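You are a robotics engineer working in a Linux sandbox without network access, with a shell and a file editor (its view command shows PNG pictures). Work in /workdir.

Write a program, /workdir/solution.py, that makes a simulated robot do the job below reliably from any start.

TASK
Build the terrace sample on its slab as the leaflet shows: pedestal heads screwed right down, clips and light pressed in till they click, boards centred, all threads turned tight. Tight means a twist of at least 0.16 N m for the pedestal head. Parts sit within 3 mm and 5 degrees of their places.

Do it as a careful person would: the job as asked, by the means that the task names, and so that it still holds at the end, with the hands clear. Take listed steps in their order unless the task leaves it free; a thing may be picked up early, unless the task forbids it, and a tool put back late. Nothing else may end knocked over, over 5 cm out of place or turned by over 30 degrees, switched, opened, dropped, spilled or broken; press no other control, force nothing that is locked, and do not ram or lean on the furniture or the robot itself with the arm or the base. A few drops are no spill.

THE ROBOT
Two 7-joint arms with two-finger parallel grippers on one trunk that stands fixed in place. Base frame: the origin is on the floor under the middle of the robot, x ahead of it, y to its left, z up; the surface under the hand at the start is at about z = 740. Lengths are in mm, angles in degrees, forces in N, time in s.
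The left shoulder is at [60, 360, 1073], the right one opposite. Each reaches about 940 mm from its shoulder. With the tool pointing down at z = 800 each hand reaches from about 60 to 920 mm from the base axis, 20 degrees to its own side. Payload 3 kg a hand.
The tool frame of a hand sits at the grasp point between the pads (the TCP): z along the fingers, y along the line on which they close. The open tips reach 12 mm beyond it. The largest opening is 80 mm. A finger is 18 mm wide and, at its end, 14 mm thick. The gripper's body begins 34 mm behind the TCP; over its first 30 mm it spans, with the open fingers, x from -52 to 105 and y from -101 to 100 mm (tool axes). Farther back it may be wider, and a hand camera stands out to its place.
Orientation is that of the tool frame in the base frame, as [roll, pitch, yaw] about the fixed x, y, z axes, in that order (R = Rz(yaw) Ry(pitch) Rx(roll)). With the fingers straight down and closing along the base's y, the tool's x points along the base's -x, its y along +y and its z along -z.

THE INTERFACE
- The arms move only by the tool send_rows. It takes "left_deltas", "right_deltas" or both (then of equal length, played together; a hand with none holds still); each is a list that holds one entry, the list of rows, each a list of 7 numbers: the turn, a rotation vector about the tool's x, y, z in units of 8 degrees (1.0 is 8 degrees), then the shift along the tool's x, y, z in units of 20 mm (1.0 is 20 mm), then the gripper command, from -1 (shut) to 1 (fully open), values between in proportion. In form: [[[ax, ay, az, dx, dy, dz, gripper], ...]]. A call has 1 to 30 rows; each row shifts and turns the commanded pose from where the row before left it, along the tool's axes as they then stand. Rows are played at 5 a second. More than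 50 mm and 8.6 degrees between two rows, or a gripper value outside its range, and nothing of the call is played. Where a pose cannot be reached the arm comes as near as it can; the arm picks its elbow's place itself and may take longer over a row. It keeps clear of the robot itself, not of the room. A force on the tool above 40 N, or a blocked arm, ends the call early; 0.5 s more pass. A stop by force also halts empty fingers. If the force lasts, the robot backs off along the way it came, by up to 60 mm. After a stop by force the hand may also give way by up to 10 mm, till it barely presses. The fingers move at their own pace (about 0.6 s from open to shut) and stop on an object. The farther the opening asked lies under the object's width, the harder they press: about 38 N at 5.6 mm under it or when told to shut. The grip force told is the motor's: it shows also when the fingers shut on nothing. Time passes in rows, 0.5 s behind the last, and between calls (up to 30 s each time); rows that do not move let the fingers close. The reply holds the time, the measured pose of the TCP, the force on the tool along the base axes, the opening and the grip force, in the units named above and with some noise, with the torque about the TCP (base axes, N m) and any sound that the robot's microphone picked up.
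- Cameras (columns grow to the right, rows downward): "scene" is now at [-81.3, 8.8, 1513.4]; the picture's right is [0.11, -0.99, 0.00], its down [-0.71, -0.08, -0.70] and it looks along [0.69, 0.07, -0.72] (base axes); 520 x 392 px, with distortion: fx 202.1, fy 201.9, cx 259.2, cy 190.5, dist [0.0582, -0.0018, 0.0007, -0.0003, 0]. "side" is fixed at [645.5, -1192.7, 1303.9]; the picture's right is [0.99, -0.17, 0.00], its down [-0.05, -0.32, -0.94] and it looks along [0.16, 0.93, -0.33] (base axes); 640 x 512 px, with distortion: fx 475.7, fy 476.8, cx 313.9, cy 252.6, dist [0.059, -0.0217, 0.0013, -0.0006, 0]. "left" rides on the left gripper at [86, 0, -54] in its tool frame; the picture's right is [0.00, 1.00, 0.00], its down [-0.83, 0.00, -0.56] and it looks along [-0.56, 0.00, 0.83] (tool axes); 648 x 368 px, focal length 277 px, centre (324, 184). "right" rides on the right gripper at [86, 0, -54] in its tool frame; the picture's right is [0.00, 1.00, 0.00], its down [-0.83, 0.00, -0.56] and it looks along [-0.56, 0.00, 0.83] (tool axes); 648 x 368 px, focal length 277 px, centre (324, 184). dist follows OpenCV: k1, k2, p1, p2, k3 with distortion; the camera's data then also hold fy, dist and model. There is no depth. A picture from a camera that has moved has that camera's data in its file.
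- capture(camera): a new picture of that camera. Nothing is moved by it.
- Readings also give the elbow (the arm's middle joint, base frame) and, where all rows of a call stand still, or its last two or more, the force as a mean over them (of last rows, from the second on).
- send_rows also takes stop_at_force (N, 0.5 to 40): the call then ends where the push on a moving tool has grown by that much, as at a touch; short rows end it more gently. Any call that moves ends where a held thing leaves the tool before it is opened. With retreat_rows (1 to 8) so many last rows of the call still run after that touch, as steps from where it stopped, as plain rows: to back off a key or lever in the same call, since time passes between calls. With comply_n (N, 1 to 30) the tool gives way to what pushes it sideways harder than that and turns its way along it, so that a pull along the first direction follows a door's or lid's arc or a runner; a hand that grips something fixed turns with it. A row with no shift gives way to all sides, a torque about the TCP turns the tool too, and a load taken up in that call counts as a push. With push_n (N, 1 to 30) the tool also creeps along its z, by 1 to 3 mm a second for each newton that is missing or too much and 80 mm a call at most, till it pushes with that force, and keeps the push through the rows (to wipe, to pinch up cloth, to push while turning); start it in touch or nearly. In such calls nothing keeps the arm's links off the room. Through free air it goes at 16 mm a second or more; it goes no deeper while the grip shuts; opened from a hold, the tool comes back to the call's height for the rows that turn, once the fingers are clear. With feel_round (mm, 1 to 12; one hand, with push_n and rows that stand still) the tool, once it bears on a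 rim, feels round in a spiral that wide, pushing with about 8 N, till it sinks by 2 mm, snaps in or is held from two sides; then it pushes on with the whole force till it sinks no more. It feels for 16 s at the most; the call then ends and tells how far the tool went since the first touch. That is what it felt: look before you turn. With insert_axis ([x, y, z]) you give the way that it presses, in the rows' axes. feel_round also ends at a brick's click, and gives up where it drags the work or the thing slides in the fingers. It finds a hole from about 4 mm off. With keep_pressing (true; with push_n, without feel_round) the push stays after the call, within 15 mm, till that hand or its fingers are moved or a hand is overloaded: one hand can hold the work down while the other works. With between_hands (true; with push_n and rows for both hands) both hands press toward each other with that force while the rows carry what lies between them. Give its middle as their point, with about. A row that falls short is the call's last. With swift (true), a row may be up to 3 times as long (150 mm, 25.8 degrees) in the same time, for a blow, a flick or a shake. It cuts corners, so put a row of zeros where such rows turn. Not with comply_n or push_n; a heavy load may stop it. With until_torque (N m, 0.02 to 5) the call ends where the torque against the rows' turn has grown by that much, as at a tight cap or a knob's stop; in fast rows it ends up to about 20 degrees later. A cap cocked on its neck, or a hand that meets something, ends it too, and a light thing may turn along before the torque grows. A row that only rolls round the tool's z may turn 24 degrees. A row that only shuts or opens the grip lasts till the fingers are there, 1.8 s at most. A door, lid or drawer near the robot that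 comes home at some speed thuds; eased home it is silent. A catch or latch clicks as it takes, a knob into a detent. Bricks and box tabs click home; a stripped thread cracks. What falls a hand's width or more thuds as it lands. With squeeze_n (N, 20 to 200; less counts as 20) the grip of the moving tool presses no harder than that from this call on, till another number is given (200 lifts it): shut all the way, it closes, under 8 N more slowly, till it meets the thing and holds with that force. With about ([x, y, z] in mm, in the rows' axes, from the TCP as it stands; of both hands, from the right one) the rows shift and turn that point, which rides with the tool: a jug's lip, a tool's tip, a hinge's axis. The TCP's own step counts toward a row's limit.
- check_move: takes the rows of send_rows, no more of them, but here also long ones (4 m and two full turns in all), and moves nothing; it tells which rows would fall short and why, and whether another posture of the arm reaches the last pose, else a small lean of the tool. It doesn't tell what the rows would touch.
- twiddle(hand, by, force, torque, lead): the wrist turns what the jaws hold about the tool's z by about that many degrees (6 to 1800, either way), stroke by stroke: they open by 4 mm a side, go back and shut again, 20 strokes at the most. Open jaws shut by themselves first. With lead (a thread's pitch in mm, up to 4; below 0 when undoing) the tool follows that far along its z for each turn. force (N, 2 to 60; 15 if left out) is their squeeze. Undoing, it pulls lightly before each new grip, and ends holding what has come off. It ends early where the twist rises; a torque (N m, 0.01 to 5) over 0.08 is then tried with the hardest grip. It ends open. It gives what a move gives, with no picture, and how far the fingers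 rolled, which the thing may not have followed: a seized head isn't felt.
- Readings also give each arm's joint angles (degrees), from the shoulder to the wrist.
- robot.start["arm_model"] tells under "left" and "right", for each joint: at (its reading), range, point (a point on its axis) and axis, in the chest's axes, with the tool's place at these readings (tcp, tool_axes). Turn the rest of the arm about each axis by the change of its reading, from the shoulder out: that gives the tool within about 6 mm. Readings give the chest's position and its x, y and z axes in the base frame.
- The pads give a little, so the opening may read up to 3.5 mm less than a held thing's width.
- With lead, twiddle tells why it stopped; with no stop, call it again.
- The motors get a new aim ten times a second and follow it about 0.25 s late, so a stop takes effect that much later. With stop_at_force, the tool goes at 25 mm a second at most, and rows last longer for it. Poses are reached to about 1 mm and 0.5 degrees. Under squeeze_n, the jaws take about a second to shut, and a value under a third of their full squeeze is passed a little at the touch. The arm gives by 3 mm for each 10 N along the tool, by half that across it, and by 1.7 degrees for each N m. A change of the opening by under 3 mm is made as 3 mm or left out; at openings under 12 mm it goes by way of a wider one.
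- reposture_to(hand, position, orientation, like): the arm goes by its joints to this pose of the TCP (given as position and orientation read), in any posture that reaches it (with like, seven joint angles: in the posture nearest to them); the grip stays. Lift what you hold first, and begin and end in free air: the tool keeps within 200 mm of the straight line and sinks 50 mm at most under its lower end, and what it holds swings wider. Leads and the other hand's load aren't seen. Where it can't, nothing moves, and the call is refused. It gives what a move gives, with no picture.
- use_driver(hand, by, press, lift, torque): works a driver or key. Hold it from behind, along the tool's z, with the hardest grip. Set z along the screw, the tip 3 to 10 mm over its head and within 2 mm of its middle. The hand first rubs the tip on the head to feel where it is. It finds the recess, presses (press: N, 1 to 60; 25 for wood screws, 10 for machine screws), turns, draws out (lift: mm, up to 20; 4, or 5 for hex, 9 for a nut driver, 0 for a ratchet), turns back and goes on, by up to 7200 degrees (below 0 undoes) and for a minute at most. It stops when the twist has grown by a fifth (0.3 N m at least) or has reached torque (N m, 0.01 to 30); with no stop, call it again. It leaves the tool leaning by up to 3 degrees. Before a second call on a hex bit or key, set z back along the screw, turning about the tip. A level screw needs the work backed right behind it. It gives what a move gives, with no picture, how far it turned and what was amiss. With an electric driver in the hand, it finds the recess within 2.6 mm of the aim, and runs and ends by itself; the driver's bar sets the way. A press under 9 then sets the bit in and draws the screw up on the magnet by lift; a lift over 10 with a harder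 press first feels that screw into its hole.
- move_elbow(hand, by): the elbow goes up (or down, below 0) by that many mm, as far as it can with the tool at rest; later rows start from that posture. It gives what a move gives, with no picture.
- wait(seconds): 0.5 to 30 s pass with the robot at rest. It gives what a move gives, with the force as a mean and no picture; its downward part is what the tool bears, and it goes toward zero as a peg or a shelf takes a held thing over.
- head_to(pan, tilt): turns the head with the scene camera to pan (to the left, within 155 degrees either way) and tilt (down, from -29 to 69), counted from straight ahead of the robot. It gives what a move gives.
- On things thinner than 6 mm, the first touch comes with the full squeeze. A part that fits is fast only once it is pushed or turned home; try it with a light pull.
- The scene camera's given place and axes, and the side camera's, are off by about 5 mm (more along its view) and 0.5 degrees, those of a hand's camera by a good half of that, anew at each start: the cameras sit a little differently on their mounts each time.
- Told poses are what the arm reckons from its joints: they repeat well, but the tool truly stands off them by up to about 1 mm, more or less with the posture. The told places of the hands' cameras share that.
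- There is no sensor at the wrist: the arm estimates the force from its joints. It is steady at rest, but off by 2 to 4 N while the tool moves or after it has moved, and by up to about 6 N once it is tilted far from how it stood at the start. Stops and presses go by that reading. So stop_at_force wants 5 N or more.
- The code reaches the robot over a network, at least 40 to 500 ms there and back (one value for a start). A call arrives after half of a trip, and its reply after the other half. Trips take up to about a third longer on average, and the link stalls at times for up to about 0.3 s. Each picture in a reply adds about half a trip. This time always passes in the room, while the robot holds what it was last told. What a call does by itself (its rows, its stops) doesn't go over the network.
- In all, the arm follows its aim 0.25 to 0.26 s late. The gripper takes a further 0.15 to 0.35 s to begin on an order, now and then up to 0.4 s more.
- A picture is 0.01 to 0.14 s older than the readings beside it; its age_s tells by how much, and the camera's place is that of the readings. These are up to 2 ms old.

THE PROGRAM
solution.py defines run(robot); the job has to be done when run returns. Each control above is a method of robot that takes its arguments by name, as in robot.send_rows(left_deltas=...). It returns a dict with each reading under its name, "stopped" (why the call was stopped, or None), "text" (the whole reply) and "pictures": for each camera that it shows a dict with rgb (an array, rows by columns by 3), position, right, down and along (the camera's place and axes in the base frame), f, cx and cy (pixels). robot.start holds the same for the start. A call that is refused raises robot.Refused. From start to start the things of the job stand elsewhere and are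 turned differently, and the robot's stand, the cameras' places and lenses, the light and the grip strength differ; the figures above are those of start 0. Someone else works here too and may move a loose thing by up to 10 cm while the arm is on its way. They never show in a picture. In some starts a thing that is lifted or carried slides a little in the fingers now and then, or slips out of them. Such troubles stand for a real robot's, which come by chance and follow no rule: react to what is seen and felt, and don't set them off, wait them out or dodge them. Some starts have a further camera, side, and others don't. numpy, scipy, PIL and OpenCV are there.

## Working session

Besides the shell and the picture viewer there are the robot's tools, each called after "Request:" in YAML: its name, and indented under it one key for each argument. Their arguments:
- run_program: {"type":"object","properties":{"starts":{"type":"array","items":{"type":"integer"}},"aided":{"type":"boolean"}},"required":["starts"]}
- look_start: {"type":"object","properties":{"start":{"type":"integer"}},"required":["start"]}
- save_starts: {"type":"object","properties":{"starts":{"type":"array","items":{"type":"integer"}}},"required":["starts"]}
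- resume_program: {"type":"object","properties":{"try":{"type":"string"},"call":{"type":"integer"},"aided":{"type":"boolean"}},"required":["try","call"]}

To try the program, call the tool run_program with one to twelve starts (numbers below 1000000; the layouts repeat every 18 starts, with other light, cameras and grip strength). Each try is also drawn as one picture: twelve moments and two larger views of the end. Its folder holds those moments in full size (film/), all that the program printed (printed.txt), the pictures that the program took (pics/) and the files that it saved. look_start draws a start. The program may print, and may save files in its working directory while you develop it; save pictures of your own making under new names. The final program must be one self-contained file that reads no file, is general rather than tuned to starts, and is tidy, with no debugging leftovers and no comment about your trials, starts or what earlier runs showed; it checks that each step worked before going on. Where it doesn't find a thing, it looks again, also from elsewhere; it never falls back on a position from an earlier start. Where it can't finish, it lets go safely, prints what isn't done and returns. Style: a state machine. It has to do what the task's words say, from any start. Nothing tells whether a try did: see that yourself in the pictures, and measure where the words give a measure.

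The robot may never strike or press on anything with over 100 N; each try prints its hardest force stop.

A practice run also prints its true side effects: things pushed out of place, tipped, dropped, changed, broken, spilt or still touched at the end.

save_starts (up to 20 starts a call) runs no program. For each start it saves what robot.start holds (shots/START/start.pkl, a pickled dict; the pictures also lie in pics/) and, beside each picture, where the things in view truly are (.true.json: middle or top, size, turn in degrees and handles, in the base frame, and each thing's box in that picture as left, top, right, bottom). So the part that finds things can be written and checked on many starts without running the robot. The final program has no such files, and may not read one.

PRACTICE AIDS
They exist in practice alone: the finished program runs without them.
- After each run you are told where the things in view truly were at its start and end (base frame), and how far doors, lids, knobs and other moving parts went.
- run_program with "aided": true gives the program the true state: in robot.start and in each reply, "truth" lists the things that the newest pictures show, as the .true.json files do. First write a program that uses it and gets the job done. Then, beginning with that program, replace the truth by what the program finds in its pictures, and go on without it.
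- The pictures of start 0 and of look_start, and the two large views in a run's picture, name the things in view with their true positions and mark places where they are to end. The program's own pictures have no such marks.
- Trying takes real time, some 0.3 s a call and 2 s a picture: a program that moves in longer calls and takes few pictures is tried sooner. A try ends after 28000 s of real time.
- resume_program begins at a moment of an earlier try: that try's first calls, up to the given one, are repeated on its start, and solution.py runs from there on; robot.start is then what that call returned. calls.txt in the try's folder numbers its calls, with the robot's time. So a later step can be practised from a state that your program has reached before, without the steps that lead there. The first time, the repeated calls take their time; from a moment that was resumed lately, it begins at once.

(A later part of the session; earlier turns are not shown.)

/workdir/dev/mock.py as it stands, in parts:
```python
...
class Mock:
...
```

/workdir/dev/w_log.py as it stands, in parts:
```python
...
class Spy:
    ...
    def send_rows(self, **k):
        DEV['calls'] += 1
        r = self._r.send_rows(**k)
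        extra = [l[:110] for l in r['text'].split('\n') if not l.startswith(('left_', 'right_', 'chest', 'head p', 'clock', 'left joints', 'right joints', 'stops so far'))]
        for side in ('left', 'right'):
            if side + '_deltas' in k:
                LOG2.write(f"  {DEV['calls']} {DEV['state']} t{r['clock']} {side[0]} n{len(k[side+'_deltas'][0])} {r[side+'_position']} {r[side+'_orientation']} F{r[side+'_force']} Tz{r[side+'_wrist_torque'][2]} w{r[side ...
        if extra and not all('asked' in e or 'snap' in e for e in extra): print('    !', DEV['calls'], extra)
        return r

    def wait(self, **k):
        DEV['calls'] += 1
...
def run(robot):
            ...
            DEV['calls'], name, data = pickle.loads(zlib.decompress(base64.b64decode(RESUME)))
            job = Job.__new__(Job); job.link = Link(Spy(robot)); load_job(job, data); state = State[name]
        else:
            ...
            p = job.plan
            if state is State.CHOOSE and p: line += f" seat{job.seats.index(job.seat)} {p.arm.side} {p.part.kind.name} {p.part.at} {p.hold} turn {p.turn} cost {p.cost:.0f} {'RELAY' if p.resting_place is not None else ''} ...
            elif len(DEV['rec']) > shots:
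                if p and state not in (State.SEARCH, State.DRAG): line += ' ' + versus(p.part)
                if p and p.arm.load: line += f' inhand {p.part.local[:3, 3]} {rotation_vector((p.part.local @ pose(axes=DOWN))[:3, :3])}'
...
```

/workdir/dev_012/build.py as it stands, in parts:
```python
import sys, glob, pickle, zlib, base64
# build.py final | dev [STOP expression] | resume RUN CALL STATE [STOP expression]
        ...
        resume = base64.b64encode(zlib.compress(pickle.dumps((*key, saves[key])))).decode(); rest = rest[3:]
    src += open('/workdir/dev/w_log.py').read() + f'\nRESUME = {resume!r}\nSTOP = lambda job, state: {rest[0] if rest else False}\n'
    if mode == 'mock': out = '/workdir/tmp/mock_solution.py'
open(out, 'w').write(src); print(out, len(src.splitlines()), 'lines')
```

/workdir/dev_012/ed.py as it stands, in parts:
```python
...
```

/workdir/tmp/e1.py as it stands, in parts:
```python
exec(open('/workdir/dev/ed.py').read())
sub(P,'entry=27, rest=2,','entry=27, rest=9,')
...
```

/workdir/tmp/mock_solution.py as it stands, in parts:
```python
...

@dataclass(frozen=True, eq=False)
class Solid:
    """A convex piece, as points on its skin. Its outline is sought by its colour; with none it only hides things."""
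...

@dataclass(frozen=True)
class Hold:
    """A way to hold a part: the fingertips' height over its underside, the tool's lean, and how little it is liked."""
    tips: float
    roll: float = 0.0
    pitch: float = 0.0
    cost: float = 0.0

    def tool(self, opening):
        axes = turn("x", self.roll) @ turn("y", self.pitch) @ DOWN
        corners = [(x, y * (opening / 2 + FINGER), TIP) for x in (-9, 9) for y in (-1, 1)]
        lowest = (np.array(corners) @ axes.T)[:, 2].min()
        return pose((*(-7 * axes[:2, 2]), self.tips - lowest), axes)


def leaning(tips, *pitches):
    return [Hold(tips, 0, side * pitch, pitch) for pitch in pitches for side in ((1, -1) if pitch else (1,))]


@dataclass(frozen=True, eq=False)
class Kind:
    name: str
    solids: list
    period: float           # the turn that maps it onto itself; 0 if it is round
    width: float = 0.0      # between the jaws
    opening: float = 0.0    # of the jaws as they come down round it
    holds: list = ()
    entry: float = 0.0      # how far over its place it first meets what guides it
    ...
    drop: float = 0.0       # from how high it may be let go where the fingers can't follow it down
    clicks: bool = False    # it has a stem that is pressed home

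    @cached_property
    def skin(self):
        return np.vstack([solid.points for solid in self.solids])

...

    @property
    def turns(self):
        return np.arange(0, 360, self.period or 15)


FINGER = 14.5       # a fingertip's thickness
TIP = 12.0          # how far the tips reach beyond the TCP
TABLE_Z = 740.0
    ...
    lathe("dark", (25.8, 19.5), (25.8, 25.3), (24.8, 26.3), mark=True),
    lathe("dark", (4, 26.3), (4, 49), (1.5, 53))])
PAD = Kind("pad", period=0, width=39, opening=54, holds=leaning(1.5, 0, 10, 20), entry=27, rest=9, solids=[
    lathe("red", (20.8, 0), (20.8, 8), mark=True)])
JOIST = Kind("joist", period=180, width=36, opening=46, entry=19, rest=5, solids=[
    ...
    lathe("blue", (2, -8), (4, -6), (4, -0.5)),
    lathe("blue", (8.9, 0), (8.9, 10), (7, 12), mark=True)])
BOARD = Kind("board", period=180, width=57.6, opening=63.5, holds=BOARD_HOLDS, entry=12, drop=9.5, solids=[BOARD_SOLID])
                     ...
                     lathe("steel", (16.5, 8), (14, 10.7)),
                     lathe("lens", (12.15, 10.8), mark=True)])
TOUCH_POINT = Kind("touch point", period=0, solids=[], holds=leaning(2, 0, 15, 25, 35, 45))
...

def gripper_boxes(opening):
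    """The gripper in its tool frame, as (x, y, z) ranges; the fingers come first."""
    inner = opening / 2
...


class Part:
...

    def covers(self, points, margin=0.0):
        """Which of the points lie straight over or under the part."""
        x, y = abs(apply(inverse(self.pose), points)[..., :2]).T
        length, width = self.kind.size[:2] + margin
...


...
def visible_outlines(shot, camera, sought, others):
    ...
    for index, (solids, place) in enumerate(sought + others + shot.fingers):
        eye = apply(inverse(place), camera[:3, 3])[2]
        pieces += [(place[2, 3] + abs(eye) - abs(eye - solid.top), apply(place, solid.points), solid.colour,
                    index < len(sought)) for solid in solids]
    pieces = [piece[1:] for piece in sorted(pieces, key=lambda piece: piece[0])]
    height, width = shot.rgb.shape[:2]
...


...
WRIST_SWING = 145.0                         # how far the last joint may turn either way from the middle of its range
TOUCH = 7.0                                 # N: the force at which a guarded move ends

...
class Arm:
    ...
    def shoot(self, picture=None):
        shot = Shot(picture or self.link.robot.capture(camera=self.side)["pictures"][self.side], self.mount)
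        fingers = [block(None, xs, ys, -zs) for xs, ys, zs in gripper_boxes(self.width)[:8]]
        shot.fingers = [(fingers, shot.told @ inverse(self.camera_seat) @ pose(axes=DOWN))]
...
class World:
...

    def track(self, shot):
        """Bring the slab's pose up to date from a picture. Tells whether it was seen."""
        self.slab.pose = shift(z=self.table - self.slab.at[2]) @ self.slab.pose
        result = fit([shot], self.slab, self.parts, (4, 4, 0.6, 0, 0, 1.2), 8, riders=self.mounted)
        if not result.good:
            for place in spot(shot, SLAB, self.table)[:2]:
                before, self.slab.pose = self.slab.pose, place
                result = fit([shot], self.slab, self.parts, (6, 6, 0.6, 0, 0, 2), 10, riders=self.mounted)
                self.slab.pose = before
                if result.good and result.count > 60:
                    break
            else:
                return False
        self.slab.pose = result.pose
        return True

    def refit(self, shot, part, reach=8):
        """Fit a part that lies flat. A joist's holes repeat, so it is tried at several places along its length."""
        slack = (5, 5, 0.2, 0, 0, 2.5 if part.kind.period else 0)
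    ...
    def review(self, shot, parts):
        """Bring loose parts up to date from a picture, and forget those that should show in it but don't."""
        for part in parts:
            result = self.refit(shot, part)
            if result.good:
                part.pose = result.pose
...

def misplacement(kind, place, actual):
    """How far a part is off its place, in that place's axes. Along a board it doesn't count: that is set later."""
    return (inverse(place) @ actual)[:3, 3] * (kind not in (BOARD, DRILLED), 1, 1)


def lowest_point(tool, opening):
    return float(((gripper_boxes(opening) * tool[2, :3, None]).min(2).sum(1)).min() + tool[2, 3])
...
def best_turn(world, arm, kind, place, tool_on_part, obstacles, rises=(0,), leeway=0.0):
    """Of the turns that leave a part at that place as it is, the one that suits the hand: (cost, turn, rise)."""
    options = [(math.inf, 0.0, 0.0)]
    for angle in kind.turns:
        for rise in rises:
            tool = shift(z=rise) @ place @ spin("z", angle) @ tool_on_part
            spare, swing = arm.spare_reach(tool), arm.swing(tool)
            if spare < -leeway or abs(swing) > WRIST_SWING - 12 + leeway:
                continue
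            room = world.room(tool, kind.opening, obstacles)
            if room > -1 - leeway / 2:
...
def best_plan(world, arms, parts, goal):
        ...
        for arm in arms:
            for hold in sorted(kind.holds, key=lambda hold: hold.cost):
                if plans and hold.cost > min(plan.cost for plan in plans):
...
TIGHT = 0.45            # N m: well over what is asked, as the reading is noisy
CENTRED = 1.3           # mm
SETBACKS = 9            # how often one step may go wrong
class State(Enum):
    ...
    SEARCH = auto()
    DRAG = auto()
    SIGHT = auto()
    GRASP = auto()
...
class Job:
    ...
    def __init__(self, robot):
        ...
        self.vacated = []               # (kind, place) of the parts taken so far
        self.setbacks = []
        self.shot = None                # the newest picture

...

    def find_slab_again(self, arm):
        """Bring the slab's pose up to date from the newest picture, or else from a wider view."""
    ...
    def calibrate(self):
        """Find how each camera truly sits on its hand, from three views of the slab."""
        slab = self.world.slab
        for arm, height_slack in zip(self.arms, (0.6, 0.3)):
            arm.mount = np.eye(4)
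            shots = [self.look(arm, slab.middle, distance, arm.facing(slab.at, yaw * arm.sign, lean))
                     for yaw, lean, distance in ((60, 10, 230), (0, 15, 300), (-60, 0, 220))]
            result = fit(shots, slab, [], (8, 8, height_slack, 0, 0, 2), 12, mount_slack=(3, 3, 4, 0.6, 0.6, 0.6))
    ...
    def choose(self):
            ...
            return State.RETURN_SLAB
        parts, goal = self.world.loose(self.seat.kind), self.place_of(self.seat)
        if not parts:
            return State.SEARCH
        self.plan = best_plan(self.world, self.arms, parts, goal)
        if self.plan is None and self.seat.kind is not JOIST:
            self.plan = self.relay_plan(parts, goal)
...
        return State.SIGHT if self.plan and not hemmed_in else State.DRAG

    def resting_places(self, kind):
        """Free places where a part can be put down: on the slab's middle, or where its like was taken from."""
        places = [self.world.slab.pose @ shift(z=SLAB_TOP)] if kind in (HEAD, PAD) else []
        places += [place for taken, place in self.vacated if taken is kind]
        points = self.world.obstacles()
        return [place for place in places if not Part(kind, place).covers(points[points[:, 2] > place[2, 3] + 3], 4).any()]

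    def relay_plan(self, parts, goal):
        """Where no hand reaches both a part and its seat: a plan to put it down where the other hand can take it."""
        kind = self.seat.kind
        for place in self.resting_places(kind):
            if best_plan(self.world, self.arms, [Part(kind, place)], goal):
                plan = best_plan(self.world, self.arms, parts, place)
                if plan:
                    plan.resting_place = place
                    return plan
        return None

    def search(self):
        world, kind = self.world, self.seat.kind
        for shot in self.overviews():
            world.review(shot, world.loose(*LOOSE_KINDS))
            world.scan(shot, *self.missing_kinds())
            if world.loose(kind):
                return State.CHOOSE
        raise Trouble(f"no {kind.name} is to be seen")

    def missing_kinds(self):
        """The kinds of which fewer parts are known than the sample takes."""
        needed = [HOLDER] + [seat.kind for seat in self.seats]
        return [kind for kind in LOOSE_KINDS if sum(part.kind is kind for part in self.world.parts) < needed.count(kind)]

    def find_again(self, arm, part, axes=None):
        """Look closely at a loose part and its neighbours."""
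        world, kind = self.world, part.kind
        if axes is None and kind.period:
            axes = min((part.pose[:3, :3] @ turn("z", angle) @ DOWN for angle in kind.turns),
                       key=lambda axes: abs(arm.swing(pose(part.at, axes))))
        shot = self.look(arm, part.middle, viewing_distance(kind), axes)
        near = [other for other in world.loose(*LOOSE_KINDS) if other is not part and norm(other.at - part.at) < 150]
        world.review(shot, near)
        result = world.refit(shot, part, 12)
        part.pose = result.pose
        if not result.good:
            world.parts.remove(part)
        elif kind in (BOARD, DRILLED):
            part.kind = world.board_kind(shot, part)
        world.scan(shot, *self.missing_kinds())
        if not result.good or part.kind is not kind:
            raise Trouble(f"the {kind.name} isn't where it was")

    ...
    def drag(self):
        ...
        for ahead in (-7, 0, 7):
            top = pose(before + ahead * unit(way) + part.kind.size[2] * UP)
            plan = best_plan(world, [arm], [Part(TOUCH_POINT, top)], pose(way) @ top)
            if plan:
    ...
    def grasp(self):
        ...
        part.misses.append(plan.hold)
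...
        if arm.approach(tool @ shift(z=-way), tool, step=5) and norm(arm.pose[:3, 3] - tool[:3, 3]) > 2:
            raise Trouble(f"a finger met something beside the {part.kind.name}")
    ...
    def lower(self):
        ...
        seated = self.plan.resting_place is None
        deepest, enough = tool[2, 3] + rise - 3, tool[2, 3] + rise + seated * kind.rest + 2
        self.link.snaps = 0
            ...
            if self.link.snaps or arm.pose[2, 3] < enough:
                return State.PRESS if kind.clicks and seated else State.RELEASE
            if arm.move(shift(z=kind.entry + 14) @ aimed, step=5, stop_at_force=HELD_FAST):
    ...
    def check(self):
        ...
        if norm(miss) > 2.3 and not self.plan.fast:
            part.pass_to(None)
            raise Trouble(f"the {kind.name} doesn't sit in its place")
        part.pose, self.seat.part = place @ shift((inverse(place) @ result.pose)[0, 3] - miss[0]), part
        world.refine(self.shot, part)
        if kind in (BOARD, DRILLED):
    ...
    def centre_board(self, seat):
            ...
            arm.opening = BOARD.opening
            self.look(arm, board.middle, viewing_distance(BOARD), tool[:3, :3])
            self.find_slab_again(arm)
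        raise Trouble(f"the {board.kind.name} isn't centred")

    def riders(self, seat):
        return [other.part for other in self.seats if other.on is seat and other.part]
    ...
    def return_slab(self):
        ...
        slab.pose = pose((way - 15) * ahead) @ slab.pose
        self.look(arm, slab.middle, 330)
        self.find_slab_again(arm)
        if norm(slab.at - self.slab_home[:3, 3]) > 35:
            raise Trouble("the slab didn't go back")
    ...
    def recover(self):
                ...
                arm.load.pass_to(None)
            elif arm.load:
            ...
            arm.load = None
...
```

```bash
cd /workdir; cp -r dev dev_013; cat > tmp/e2.py <<'E'
exec(open('/workdir/dev/ed.py').read())
# ---- parts
between(P,'@dataclass(frozen=True)\nclass Hold','@dataclass(frozen=True, eq=False)\nclass Kind','''@dataclass(frozen=True)
class Hold:
    """A way to hold a part: the fingertips' height over its underside, the tool's lean, and how little it is liked."""
    tips: float
    roll: float = 0.0
    pitch: float = 0.0
    cost: float = 0.0
    depth: float = 5.0      # how far the fingers reach past the part's upright axis

    def tool(self, opening):
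        axes = turn("x", self.roll) @ turn("y", self.pitch) @ DOWN
        corners = [(x, y * (opening / 2 + FINGER), TIP) for x in (-9, 9) for y in (-1, 1)]
        lowest = (np.array(corners) @ axes.T)[:, 2].min()
        return pose((*((self.depth - TIP) * axes[:2, 2]), self.tips - lowest), axes)


def leaning(tips, *pitches):
    return [Hold(tips, 0, side * pitch, pitch) for pitch in pitches for side in ((1, -1) if pitch else (1,))]


def crosswise(height, depth, *pitches):
    """Holds in which the fingers cross a round part's axis at that height."""
    return [Hold(height - depth * math.cos(math.radians(pitch)) - 9 * math.sin(math.radians(pitch)),
                 0, side * pitch, pitch / 2, depth) for pitch in pitches for side in (1, -1)]


''')
sub(P,'''    clicks: bool = False    # it has a stem that is pressed home
''','''    clicks: bool = False    # it has a stem that is pressed home
    spare_holds: list = ()  # further holds, for when it has fallen over
    tilts: tuple = ()       # at which it can then be laid down to be taken anew
''')
sub(P,'''    @property
    def turns(self):''','''    @property
    def colour(self):
        return next(solid.colour for solid in self.solids if solid.mark)

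    @property
    def turns(self):''')
sub(P,'''    lathe("dark", (4, 26.3), (4, 49), (1.5, 53))])''','''    lathe("dark", (4, 26.3), (4, 49), (1.5, 53))],
    spare_holds=crosswise(23, 5, 36, 48, 75, 105), tilts=(75,))''')
sub(P,'''    lathe("red", (20.8, 0), (20.8, 8), mark=True)])''','''    lathe("red", (20.8, 0), (20.8, 8), mark=True)],
    spare_holds=crosswise(6, 5, 45))''')
sub(P,'''    lathe("blue", (8.9, 0), (8.9, 10), (7, 12), mark=True)])''','''    lathe("blue", (8.9, 0), (8.9, 10), (7, 12), mark=True)],
    spare_holds=crosswise(5.5, 1.5, 50) + crosswise(5, 5, 90) + crosswise(3, 1.5, 140), tilts=(90, 112), drop=3.5)''')
sub(P,'''                     lathe("lens", (12.15, 10.8), mark=True)])''','''                     lathe("lens", (12.15, 10.8), mark=True)],
             spare_holds=crosswise(7, 5, 45) + crosswise(4, 5, 70) + crosswise(1, 1.5, 130), tilts=(55, 100), drop=4)''')
sub(P,'''    def covers(self, points, margin=0.0):
        """Which of the points lie straight over or under the part."""
''','''    @property
    def fallen(self):
        return tilt(self.pose) > 2.5

    def covers(self, points, margin=0.0):
        """Which of the points lie straight over or under the part, if it is upright."""
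''')
# ---- vision
s=open(V).read()+'''

def unexplained(shot, colour, parts):
    """How much each pixel speaks for an unknown thing of that colour; it counts less where a known one may show."""
    known = np.zeros(shot.rgb.shape[:2], np.float32)
    pieces = [(solid, part.pose) for part in parts for solid in part.kind.solids if solid.colour == colour]
    for solid, place in pieces + [(solid, place) for solids, place in shot.fingers for solid in solids]:
        points = apply(inverse(shot.camera) @ place, solid.points)
        if (points[:, 2] > 20).sum() > 3:
            cv2.fillConvexPoly(known, cv2.convexHull(np.int32(shot.pixels(points[points[:, 2] > 20]))), 1)
    return cv2.GaussianBlur(shot.mask(colour) * (1 - 0.7 * cv2.dilate(known, np.ones((7, 7)))), (0, 0), 1.2)


def guess_pose(shots, maps, kind, around, reach):
    """The pose near a place, however tilted, in which a part covers most of what the maps show, and how much that is.

    Random poses are bred: the best of each round are varied a little less than those of the round before.
    """
    def rate(points):
        total = 0
        for shot, values in zip(shots, maps):
            pixels = np.rint(shot.pixels(apply(inverse(shot.camera), points))).astype(int) + 1
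            total += np.pad(values, 1)[pixels[..., 1].clip(0, values.shape[0] + 1), pixels[..., 0].clip(0, values.shape[1] + 1)]
        return total / len(shots)

    chance = np.random.default_rng(0)
    model = np.vstack([solid.points for solid in kind.solids if solid.colour == kind.colour])
    centre = model.mean(0)
    model = chance.choice(model, 120) - centre
    cloud = around + chance.uniform((-reach, -reach, 0), (reach, reach, 140), (200000, 3))
    middles = np.repeat(cloud[np.argsort(-rate(cloud))[:150]], 16, axis=0)
    steepest = 180 if kind.tilts else 45 if kind.period else 90
    angles = chance.uniform((0, -steepest, -steepest), (360, steepest, steepest), (len(middles), 3))
    turns = Rotation.from_euler("ZYX", angles * (0.4 if kind.period else 1) ** np.array([0, 1, 1]), degrees=True)
    for spread in np.geomspace(1, 0.05, 14):
        points = middles[:, None] + model @ turns.as_matrix().transpose(0, 2, 1)
        upright = turns.as_matrix()[:, 2, 2] >= math.cos(math.radians(steepest))
        scores = rate(points).mean(1) * upright - 0.02 * (around[2] - points[..., 2].min(1)).clip(0)
        best = np.argsort(-scores)[:60]
        found = pose(middles[best[0]], turns[best[0]].as_matrix()) @ pose(-centre), scores[best[0]]
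        parents = np.repeat(best, 25)
        steps = chance.normal(size=(2, len(parents), 3)) * spread * chance.random((len(parents), 1))
        middles = middles[parents] + turns[parents].apply(steps[0] * np.ptp(model, axis=0).clip(20) / 3)
        turns = turns[parents] * Rotation.from_rotvec(steps[1] * (15 if kind.period else 40), degrees=True)
    return found
'''
open(V,'w').write(s)
sub(V,'''        eye = apply(inverse(place), camera[:3, 3])[2]
        pieces += [(place[2, 3] + abs(eye) - abs(eye - solid.top), apply(place, solid.points), solid.colour,
                    index < len(sought)) for solid in solids]
''','''        eye = apply(inverse(place), camera[:3, 3])[2]
        pieces += [(place[2, 3] + abs(eye) - abs(eye - solid.top), apply(place, solid.points), solid.colour,
                    index < len(sought)) for solid in solids]
''')
# ---- world
between(W,'    def track(self','    def refit(self','''    def track(self, shot):
        """Bring the slab's pose up to date from a picture, leaving out the boards, which slide. Tells whether it was seen."""
        riders = [part for part in self.mounted if part.kind not in (BOARD, DRILLED, LIGHT)]
        self.slab.pose = shift(z=self.table - self.slab.at[2]) @ self.slab.pose
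        result = fit([shot], self.slab, self.parts, (4, 4, 0.6, 0, 0, 1.2), 8, riders)
        if not result.good:
            for place in spot(shot, SLAB, self.table)[:2]:
                before, self.slab.pose = self.slab.pose, place
                result = fit([shot], self.slab, self.parts, (6, 6, 0.6, 0, 0, 2), 10, riders)
                self.slab.pose = before
                if result.good and result.count > 60:
                    break
            else:
                return False
        self.slab.pose = result.pose
        return True

''')
sub(W,'''        for part in parts:
            result = self.refit(shot, part)
''','''        for part in (part for part in parts if not part.fallen):
            result = self.refit(shot, part)
''')
sub(W,'''

def misplacement(''','''
    def stray(self, shots, part, reach):
        """Where pictures from several sides show a part that isn't among the known ones, near where it is thought to be."""
        kind = part.kind
        maps = [unexplained(shot, kind.colour, self.parts) for shot in shots]
        place, cover = guess_pose(shots, maps, kind, np.append(part.middle[:2], self.table), reach)
        if cover < 0.4:
            return None
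        slack = (4, 4, 4, 8, 8, 3 if kind.period else 0)
        shifts = (0, -7, 7, -14, 14) if kind.period else (0,)
        result = max((fit(shots, Part(kind, place @ shift(x)), self.parts, slack, 7) for x in shifts), key=lambda fit: fit.score)
        if not result.good:
            return None
        x, _, z, at = result.pose[:3].T
        if tilt(result.pose) < (2.5 if kind.period else 6):
            return flat(*at, heading(x))
        return result.pose if kind.period else pose(at, turn("z", heading(z)) @ turn("y", tilt(result.pose)))


def misplacement(''')
between(W,'def lowest_point(','@dataclass\nclass Plan','''def lowest_point(tool, opening, boxes=slice(None)):
    return float(((gripper_boxes(opening)[boxes] * tool[2, :3, None]).min(2).sum(1)).min() + tool[2, 3])


''')
sub(W,'''    options = [(math.inf, 0.0, 0.0)]
    for angle in kind.turns:
        for rise in rises:
            tool = shift(z=rise) @ place @ spin("z", angle) @ tool_on_part
''','''    options = [(math.inf, 0.0, 0.0)]
    floor = apply(place, kind.skin)[:, 2].min() + 0.7 - leeway / 2 if tilt(place) > 2.5 else -math.inf
    for angle in kind.turns:
        for rise in rises:
            tool = shift(z=rise) @ place @ spin("z", angle) @ tool_on_part
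            if tilt(tool) < 180 - STEEPEST - leeway or lowest_point(tool, kind.opening, FINGER_BOXES) < floor:
                continue
''')
sub(W,'''            for hold in sorted(kind.holds, key=lambda hold: hold.cost):''','''            for hold in sorted([*kind.holds, *kind.spare_holds * part.fallen], key=lambda hold: hold.cost):''')
sub(P,'''def gripper_boxes(opening):
    """The gripper in its tool frame, as (x, y, z) ranges; the fingers come first."""''','''FINGER_BOXES = slice(8)


def gripper_boxes(opening):
    """The gripper in its tool frame, as (x, y, z) ranges; the fingers come first."""''')
sub(A,'gripper_boxes(self.width)[:8]','gripper_boxes(self.width)[FINGER_BOXES]')
sub(A,'''TOUCH = 7.0 ''','''STEEPEST = 52.0                             # how far the tool may lean
TOUCH = 7.0 ''')
# ---- job
sub(J,'CENTRED = 1.3 ','CENTRED = 1.1 ')
sub(J,'''    DRAG = auto()
''','''    FIND_FALLEN = auto()
    DRAG = auto()
''')
sub(J,'''        self.setbacks = []
''','''        self.lost = None                # the part that fell, where it was last known to be
        self.setbacks = []
''')
sub(J,'''    def find_slab_again(self''','''    def look_round(self, point, distance):
        """Pictures of a point from three sides."""
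        arm = self.nearer_arm(point)
        return [self.look(arm, point, distance, arm.facing(point, yaw * arm.sign)) for yaw in (85, -5, -95)]

    def find_slab_again(self''')
between(J,'''        parts, goal = self.world.loose(self.seat.kind)''','    def missing_kinds','''        parts, goal = self.world.loose(self.seat.kind), self.place_of(self.seat)
        if not parts:
            return State.SEARCH
        dropped = [part for part in parts if part is self.lost]
        self.plan = best_plan(self.world, self.arms, dropped, goal) or best_plan(self.world, self.arms, parts, goal)
        if self.plan is None and self.seat.kind is not JOIST:
            self.plan = self.relay_plan(parts, goal)
        hemmed_in = self.plan and len(self.plan.part.misses) >= 2 and self.plan.room(self.world) < 3
        return State.SIGHT if self.plan and not hemmed_in else State.DRAG

    def resting_places(self, part):
        """Free places where a part can be put down: on the slab's middle, or where something was taken from."""
        kind, points = part.kind, self.world.obstacles(part)
        places = [self.world.slab.pose @ shift(z=SLAB_TOP)] if kind in (HEAD, PAD) else []
        places += [place for taken, place in self.vacated if taken is kind]
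        for place in places:
            if not Part(kind, place).covers(points[points[:, 2] > place[2, 3] + 3], 4).any():
                yield place
        spots = [place[:3, 3] for _, place in self.vacated if place[2, 3] < self.world.table + 3 and tilt(place) < 1]
        spots = [spot for spot in spots if np.hypot(*(points - spot)[:, :2].T).min() > kind.size[0] + 20]
        for slant, spot, yaw in itertools.product(kind.tilts * part.fallen, spots[:8], range(0, 360, 45)):
            axes = turn("z", yaw) @ turn("y", slant)
            yield pose(spot - UP * (kind.skin @ axes[2]).min(), axes)

    def relay_plan(self, parts, goal):
        """Where a part can't be brought to its seat in one go: a plan to put it down where it can be taken better."""
        for part in parts:
            for place in self.resting_places(part):
                less_upside_down = 95 < tilt(place) < tilt(part.pose) - 20
                if less_upside_down or best_plan(self.world, self.arms, [Part(part.kind, place)], goal):
                    plan = best_plan(self.world, self.arms, [part], place)
                    if plan:
                        plan.resting_place = place
                        return plan
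        return None

    def search(self):
        world, kind = self.world, self.seat.kind
        for shot in self.overviews():
            world.review(shot, world.loose(*LOOSE_KINDS))
            world.scan(shot, *self.missing_kinds())
            if world.loose(kind):
                return State.CHOOSE
        self.lost = Part(kind, world.slab.pose)
        return State.FIND_FALLEN

    def find_fallen(self):
        """Look for a part in whatever way it lies: first where it was lost, then all over the table."""
        world, part = self.world, self.lost
        for x, y in (part.middle[:2], (640, -230), (830, -250), (640, 60), (640, 370), (830, 370), (700, -450)):
            part.pose = flat(x, y, world.table)
            shots = self.look_round(part.middle, 310)
            world.track(shots[1])
            world.review(shots[1], world.loose(*LOOSE_KINDS))
            place = world.stray(shots, part, 190)
            if place is not None:
                part.pose = place
                if self.make_out(part):
                    break
        else:
            raise Trouble(f"no {part.kind.name} is to be seen")
        if self.plan and not part.fallen and norm(misplacement(part.kind, self.place_of(self.seat), part.pose)[:2]) < 2.5:
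            self.plan.resting_place = None
            part.pass_to(world.slab)
            return State.CHECK
        return State.CHOOSE

    def make_out(self, part):
        """See from close by how a part lies that isn't among the known ones, and add it to them if it is there."""
        place = self.world.stray(self.look_round(part.middle, viewing_distance(part.kind)), part, 60)
        if place is not None:
            part.pose = place
            self.world.parts.append(part)
        return place is not None

''')
sub(J,'''        world, kind = self.world, part.kind
        if axes is None and kind.period:''','''        world, kind = self.world, part.kind
        if part.fallen:
            world.parts.remove(part)
            if not self.make_out(part):
                self.lost = part
                raise Trouble(f"the {kind.name} isn't where it was")
            return self.make_room_for(arm)
        if axes is None and kind.period:''')
sub(J,'''            top = pose(before + ahead * unit(way) + part.kind.size[2] * UP)
''','''            top = pose(np.append(part.middle[:2], part.skin[:, 2].max()) + ahead * unit(way))
''')
sub(J,'''        world.parts.remove(part)
        world.scan(self.look(arm, part.middle + way, 280), *self.missing_kinds())
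''','''        world.parts.remove(part)
        if part.fallen:
            self.lost = part
            raise Trouble(f"the {part.kind.name} had to be shifted")
        world.scan(self.look(arm, part.middle + way, 280), *self.missing_kinds())
''')
sub(J,'''        tool, way = plan.centred_tool(self.world), part.kind.size[2] - plan.hold.tips + 10
''','''        tool = plan.centred_tool(self.world)
        skin = apply(inverse(tool), part.skin)
        way = TIP + 10 - skin[abs(skin[:, 0]) < 20, 2].min()
''')
sub(J,'tool[2, 3] + rise + seated * kind.rest + 2','tool[2, 3] + max(rise, seated * kind.rest) + 2')
sub(J,'return State.PRESS if kind.clicks and seated else State.RELEASE','return State.PRESS if kind.clicks and seated and not rise else State.RELEASE')
sub(J,'''            world.parts.remove(part)
            part.bearer = None
            raise Trouble(f"the {kind.name} isn't at its place")''','''            part.pass_to(None)
            world.parts.remove(part)
            self.lost = part
            raise Trouble(f"the {kind.name} isn't at its place")''')
sub(J,'''            elif arm.load:
                self.world.parts.remove(arm.load)
''','''            elif arm.load:
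                self.lost = arm.load
                self.lost.pass_to(None)
                self.world.parts.remove(self.lost)
''')
sub(J,'''        unchecked = self.plan and''','''        if self.lost and self.lost not in self.world.parts:
            return State.FIND_FALLEN
        unchecked = self.plan and''')
sub(J,'''        else:
            raise Trouble(f"no {part.kind.name} is to be seen")''','''        else:
            self.lost = None
            raise Trouble(f"no {part.kind.name} is to be seen")''')
# ---- centring from the robot's side
sub(J,'''            self.look(arm, board.middle, viewing_distance(BOARD), tool[:3, :3])
            self.find_slab_again(arm)
''','''            self.look_at_sample(arm)
''')
sub(J,'''    def riders(self''','''    def look_at_sample(self, arm):
        """A picture that shows the ends of the boards together with the label and the front pedestals."""
        self.look(arm, self.world.slab.at + 40 * UP, 320)
        self.find_slab_again(arm)

    def riders(self''')
sub(J,'''        self.look(arm, slab.middle, 330)
        self.find_slab_again(arm)
        if norm(slab.at - self.slab_home''','''        self.look_at_sample(arm)
        if norm(slab.at - self.slab_home''')
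sub(J,'''        slab = self.world.slab
        arm = self.nearer_arm(slab.at)
        self.look(arm, slab.at + 105 * UP, 290, slab.pose[:3, :3] @ turn("z", -90 * arm.sign) @ DOWN)
        self.find_slab_again(arm)
''','''        self.look_at_sample(self.nearer_arm(self.world.slab.at))
''')
# ---- dev hook
L='/workdir/dev/w_log.py'
sub(L,'''        DEV['calls'] += 1
        r = self._r.send_rows(**k)
''','''        DEV['calls'] += 1
        job = DEV['job']; key = job.seats.index(job.seat) if job and job.seat else None
        if DEV['state'] == 'CARRY' and DROPS.get(key):
            side = next(n for n in k if n.endswith('deltas')); rows = k[side][0]; n = max(2, min(len(rows), round(DROPS[key].pop(0) * len(rows))))
            rows = [row[:6] + [min(1, job.plan.part.kind.opening / 40 - 0.9) if i >= n - 3 else row[6]] for i, row in enumerate(rows[:n])]
            r = self._r.send_rows(**{side: [rows]}); DEV['calls'] += 1
            r = self._r.send_rows(**{side: [[[0, 0, 0, 0, 0, 0, -1]] * 4]}); r['stopped'] = 'practice drop'
            print('    ! practice drop at', r[side[:-6] + 'position']); return r
        r = self._r.send_rows(**k)
''')
sub(L,"job = Job.__new__(Job); job.link = Link(Spy(robot)); load_job(job, data); state = State[name]","job = Job.__new__(Job); job.lost = None; job.link = Link(Spy(robot)); load_job(job, data); state = State[name]")
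sub(L,"if p and state not in (State.SEARCH, State.DRAG): line += ' ' + versus(p.part)","if state is State.FIND_FALLEN and job.lost: line += ' ' + versus(job.lost)\n                elif p and state not in (State.SEARCH, State.DRAG): line += ' ' + versus(p.part)")
sub(L,"{'RELAY' if p.resting_place is not None else ''}","{f'RELAY {p.resting_place[:3, 3]} {tilt(p.resting_place):.0f}' if p.resting_place is not None else ''}")
sub('/workdir/dev/build.py',"""f'\\nRESUME = {resume!r}""","""f'\\nDROPS = {os.environ.get("DROPS", "{}")}\\nRESUME = {resume!r}""")
sub('/workdir/dev/build.py','import sys, glob','import os, sys, glob')
E
python3 tmp/e2.py && python3 dev/build.py mock && timeout 550 python3 dev/mock.py 11 | tail -8 | cut -c1-200; grep -E "CHOOSE>SIGHT" runs/013_start9/log.txt | sed -n '11,20p' | cut -c1-90
```

```text
/workdir/tmp/mock_solution.py 1800 lines
layout 11
147 log lines; last: [497] t896 PARK>DONE cpu0.0

[284] t518 CHOOSE>SIGHT cpu0.1 seat9 left joist [842.4 391.7 739.7] Hold(tips=3, roll=14, 
[301] t549 CHOOSE>SIGHT cpu0.6 seat10 left clip [ 613.1 -146.1  751.7] Hold(tips=2, roll=0
[321] t574 CHOOSE>SIGHT cpu0.5 seat11 left clip [ 565.1 -149.   751.7] Hold(tips=2, roll=0
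[343] t600 CHOOSE>SIGHT cpu0.3 seat12 right clip [ 619.6 -241.3  751.5] Hold(tips=2, roll=
[366] t630 CHOOSE>SIGHT cpu0.3 seat13 right clip [ 571.4 -244.8  751.7] Hold(tips=2, roll=
[388] t657 CHOOSE>SIGHT cpu0.1 seat14 right clip [ 616.1 -193.3  751.5] Hold(tips=2, roll=
[410] t683 CHOOSE>SIGHT cpu0.1 seat15 left clip [ 568.3 -196.8  751.6] Hold(tips=2, roll=0
[431] t712 CHOOSE>SIGHT cpu0.0 seat16 left board [568.1 371.7 739.7] Hold(tips=8, roll=0.0
[446] t734 CHOOSE>SIGHT cpu0.0 seat17 left board [660.3 358.7 739.5] Hold(tips=8, roll=0.0
[461] t756 CHOOSE>SIGHT cpu0.0 seat18 left drilled board [765.6 363.1 739.4] Hold(tips=13,
```

```bash
cd /workdir; ls; wc -l dev/p*.py dev/w_log.py; cat dev/build.py; cat dev/w_log.py
```

```text
dev
dev_012
dev_013
pics
runs
shots
solution.py
start0
tmp
   78 dev/p1_geometry.py
  211 dev/p2_parts.py
  278 dev/p3_vision.py
  182 dev/p4_arms.py
  233 dev/p5_world.py
  689 dev/p6_job.py
  125 dev/w_log.py
 1796 total
import os, sys, glob, pickle, zlib, base64
# build.py final | dev [STOP expression] | resume RUN CALL STATE [STOP expression]
src = ''.join(open(f).read() for f in sorted(glob.glob('/workdir/dev/p[0-9]_*.py')))
mode = sys.argv[1]; out = '/workdir/solution.py'
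if mode != 'final':
    resume = None; rest = sys.argv[2:]
    if mode == 'resume':
        saves = pickle.load(open(f'/workdir/runs/{rest[0]}/saves.pkl', 'rb')); key = int(rest[1]), rest[2]
        resume = base64.b64encode(zlib.compress(pickle.dumps((*key, saves[key])))).decode(); rest = rest[3:]
    src += open('/workdir/dev/w_log.py').read() + f'\nDROPS = {os.environ.get("DROPS", "{}")}\nRESUME = {resume!r}\nSTOP = lambda job, state: {rest[0] if rest else False}\n'
    if mode == 'mock': out = '/workdir/tmp/mock_solution.py'
open(out, 'w').write(src); print(out, len(src.splitlines()), 'lines')


# ================= dev wrapper =================
import sys, io, pickle, time, traceback, base64, zlib, os
np.set_printoptions(precision=1, suppress=True, linewidth=220)
KINDS = {k.name: k for k in (SLAB, BORE, *LOOSE_KINDS)}
TRUE_NAME = {'slab': 'pedestal slab', 'head': 'pedestal head', 'pad': 'joist pad', 'joist': 'aluminium joist', 'clip': 'board clip',
             'board': 'reeded teak', 'drilled board': 'drilled teak', 'light': 'light', 'holder': 'holder'}
DEV = dict(calls=0, truth=[], shots=0, state=None, job=None, rec=[])


class Spy:
    def __init__(self, robot):
        self._r = robot; self.start = robot.start; self.Refused = robot.Refused

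    def send_rows(self, **k):
        DEV['calls'] += 1
        job = DEV['job']; key = job.seats.index(job.seat) if job and job.seat else None
        if DEV['state'] == 'CARRY' and DROPS.get(key):
            side = next(n for n in k if n.endswith('deltas')); rows = k[side][0]; n = max(2, min(len(rows), round(DROPS[key].pop(0) * len(rows))))
            rows = [row[:6] + [min(1, job.plan.part.kind.opening / 40 - 0.9) if i >= n - 3 else row[6]] for i, row in enumerate(rows[:n])]
            r = self._r.send_rows(**{side: [rows]}); DEV['calls'] += 1
            r = self._r.send_rows(**{side: [[[0, 0, 0, 0, 0, 0, -1]] * 4]}); r['stopped'] = 'practice drop'
            print('    ! practice drop at', r[side[:-6] + 'position']); return r
        r = self._r.send_rows(**k)
        extra = [l[:110] for l in r['text'].split('\n') if not l.startswith(('left_', 'right_', 'chest', 'head p', 'clock', 'left joints', 'right joints', 'stops so far'))]
        for side in ('left', 'right'):
            if side + '_deltas' in k:
                LOG2.write(f"  {DEV['calls']} {DEV['state']} t{r['clock']} {side[0]} n{len(k[side+'_deltas'][0])} {r[side+'_position']} {r[side+'_orientation']} F{r[side+'_force']} Tz{r[side+'_wrist_torque'][2]} w{r[side+'_width']} {extra or ''}\n")
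        if extra and not all('asked' in e or 'snap' in e for e in extra): print('    !', DEV['calls'], extra)
        return r

    def wait(self, **k):
        DEV['calls'] += 1
        return self._r.wait(**k)

    def capture(self, camera):
        DEV['calls'] += 1
        r = self._r.capture(camera=camera)
        DEV['truth'] = r.get('truth', [])
        job = DEV['job']; pic = dict(r['pictures'][camera]); pic['rgb'] = cv2.imencode('.png', pic['rgb'])[1].tobytes()
        arm = job.arms[camera == 'right']
        DEV['rec'].append(dict(call=DEV['calls'], state=DEV['state'], side=camera, pic=pic, truth=DEV['truth'], mount=arm.mount, width=arm.width, tool=arm.pose,
                               seat=job.seats.index(job.seat) if job.seat else None, table=job.world.table,
                               part=job.world.parts.index(job.plan.part) if job.plan and job.plan.part in job.world.parts else None,
                               parts=[(p.kind.name, p.pose, 'arm' if isinstance(p.bearer, Arm) else 'slab' if p.bearer else None) for p in job.world.parts]))
        return r


def versus(part):
    c = [t for t in DEV['truth'] if TRUE_NAME[part.kind.name] in t['name'] and ('holder' in t['name']) == (part.kind is HOLDER)]
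    if not c: return f'{part.kind.name} {part.at} (no truth)'
    s = part.skin; mid = (s.max(0) + s.min(0)) / 2
    t = min(c, key=lambda t: norm(t['centre'] - mid))
    yaw = f" dyaw {wrap(heading(part.pose[:, 0]) - t['yaw'], 90):.1f}" if part.kind.period else ''
    return f"{part.kind.name} {part.at} err {mid - t['centre']}{yaw} tilt {tilt(part.pose):.1f}/{t['tilt']}"


class Saver(pickle.Pickler):
    def persistent_id(self, o):
        if isinstance(o, Kind): return ('kind', o.name)
        if isinstance(o, Link): return ('link', '')
        if isinstance(o, Shot): return ('none', '')
        if isinstance(o, State): return ('state', o.name)
        if isinstance(o, type) and o.__name__ in ('Arm', 'World', 'Part', 'Seat', 'Plan', 'Hold'): return ('class', o.__name__)


def save_job(job):
    f = io.BytesIO(); Saver(f).dump({k: v for k, v in job.__dict__.items()}); return f.getvalue()


def load_job(job, data):
    class Loader(pickle.Unpickler):
        def persistent_load(self, pid):
            return {'kind': lambda n: KINDS[n], 'link': lambda n: job.link, 'none': lambda n: None, 'state': lambda n: State[n], 'class': lambda n: globals()[n]}[pid[0]](pid[1])
    job.__dict__.update(Loader(io.BytesIO(data)).load())


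_fit = fit
def fit(shots, part, others, slack, *a, **k):
    r = _fit(shots, part, others, slack, *a, **k)
    d = inverse(part.pose) @ r.pose
    LOG2.write(f"      fit {part.kind.name} at {part.at} moved {d[:3, 3]} {rotation_vector(d[:3, :3])} {r.count}/{r.expected}={r.share:.2f} L{r.lengthwise:.2f}\n")
    return r


def run(robot):
    global LOG2
    out = sys.stdout; sys.stdout = open('log.txt', 'w', buffering=1); LOG2 = open('log2.txt', 'w', buffering=1)
    saves = {}
    try:
        state = State.FIND_SLAB
        if RESUME:
            DEV['calls'], name, data = pickle.loads(zlib.decompress(base64.b64decode(RESUME)))
            job = Job.__new__(Job); job.lost = None; job.link = Link(Spy(robot)); load_job(job, data); state = State[name]
        else:
            job = Job(Spy(robot))
        DEV['job'] = job
        while state is not State.DONE:
            DEV['state'] = state.name; c0 = time.process_time()
            saves[DEV['calls'], state.name] = save_job(job)
            if STOP(job, state): break
            LOG2.write(f'{state.name}\n'); n = DEV['calls']; shots = len(DEV['rec'])
            new = job.step(state)
            line = f"[{n}] t{job.link.reading['clock']:.0f} {state.name}>{new.name} cpu{time.process_time() - c0:.1f}"
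            p = job.plan
            if state is State.CHOOSE and p: line += f" seat{job.seats.index(job.seat)} {p.arm.side} {p.part.kind.name} {p.part.at} {p.hold} turn {p.turn} cost {p.cost:.0f} {f'RELAY {p.resting_place[:3, 3]} {tilt(p.resting_place):.0f}' if p.resting_place is not None else ''}"
            elif len(DEV['rec']) > shots:
                if state is State.FIND_FALLEN and job.lost: line += ' ' + versus(job.lost)
                elif p and state not in (State.SEARCH, State.DRAG): line += ' ' + versus(p.part)
                if p and p.arm.load: line += f' inhand {p.part.local[:3, 3]} {rotation_vector((p.part.local @ pose(axes=DOWN))[:3, :3])}'
                if job.world.slab and state is not State.SIGHT: line += ' | ' + versus(job.world.slab)
            if state in (State.LOWER, State.PRESS) and p and p.arm.load: line += f" off {p.part.at - job.goal[:3, 3]} F{p.arm.read('force')}"
            if state is State.GRASP: line += f' w{p.arm.width}'
            if state is State.CALIBRATE: line += ''.join(f' {a.side} {a.mount[:3, 3]} {np.round(rotation_vector(a.mount[:3, :3]) * 10)}' for a in job.arms)
            if state in (State.SURVEY, State.SEARCH): line += ' ' + ' '.join(f'{q.kind.name}{np.int32(q.at)}' for q in job.world.parts if q.bearer is None)
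            if state not in (State.RELEASE,): print(line)
            state = new
    except Exception:
        traceback.print_exc(file=sys.stdout)
    finally:
        sys.stdout.close(); sys.stdout = out; LOG2.close()
        pickle.dump(DEV['rec'], open('shots.pkl', 'wb')); pickle.dump(saves, open('saves.pkl', 'wb'))
        lines = open('log.txt').read().splitlines()
        print(len(lines), 'log lines; last:', lines[-1][:150]); print('\n'.join(l[:120] for l in lines if l[:1].isupper())[:600])
```

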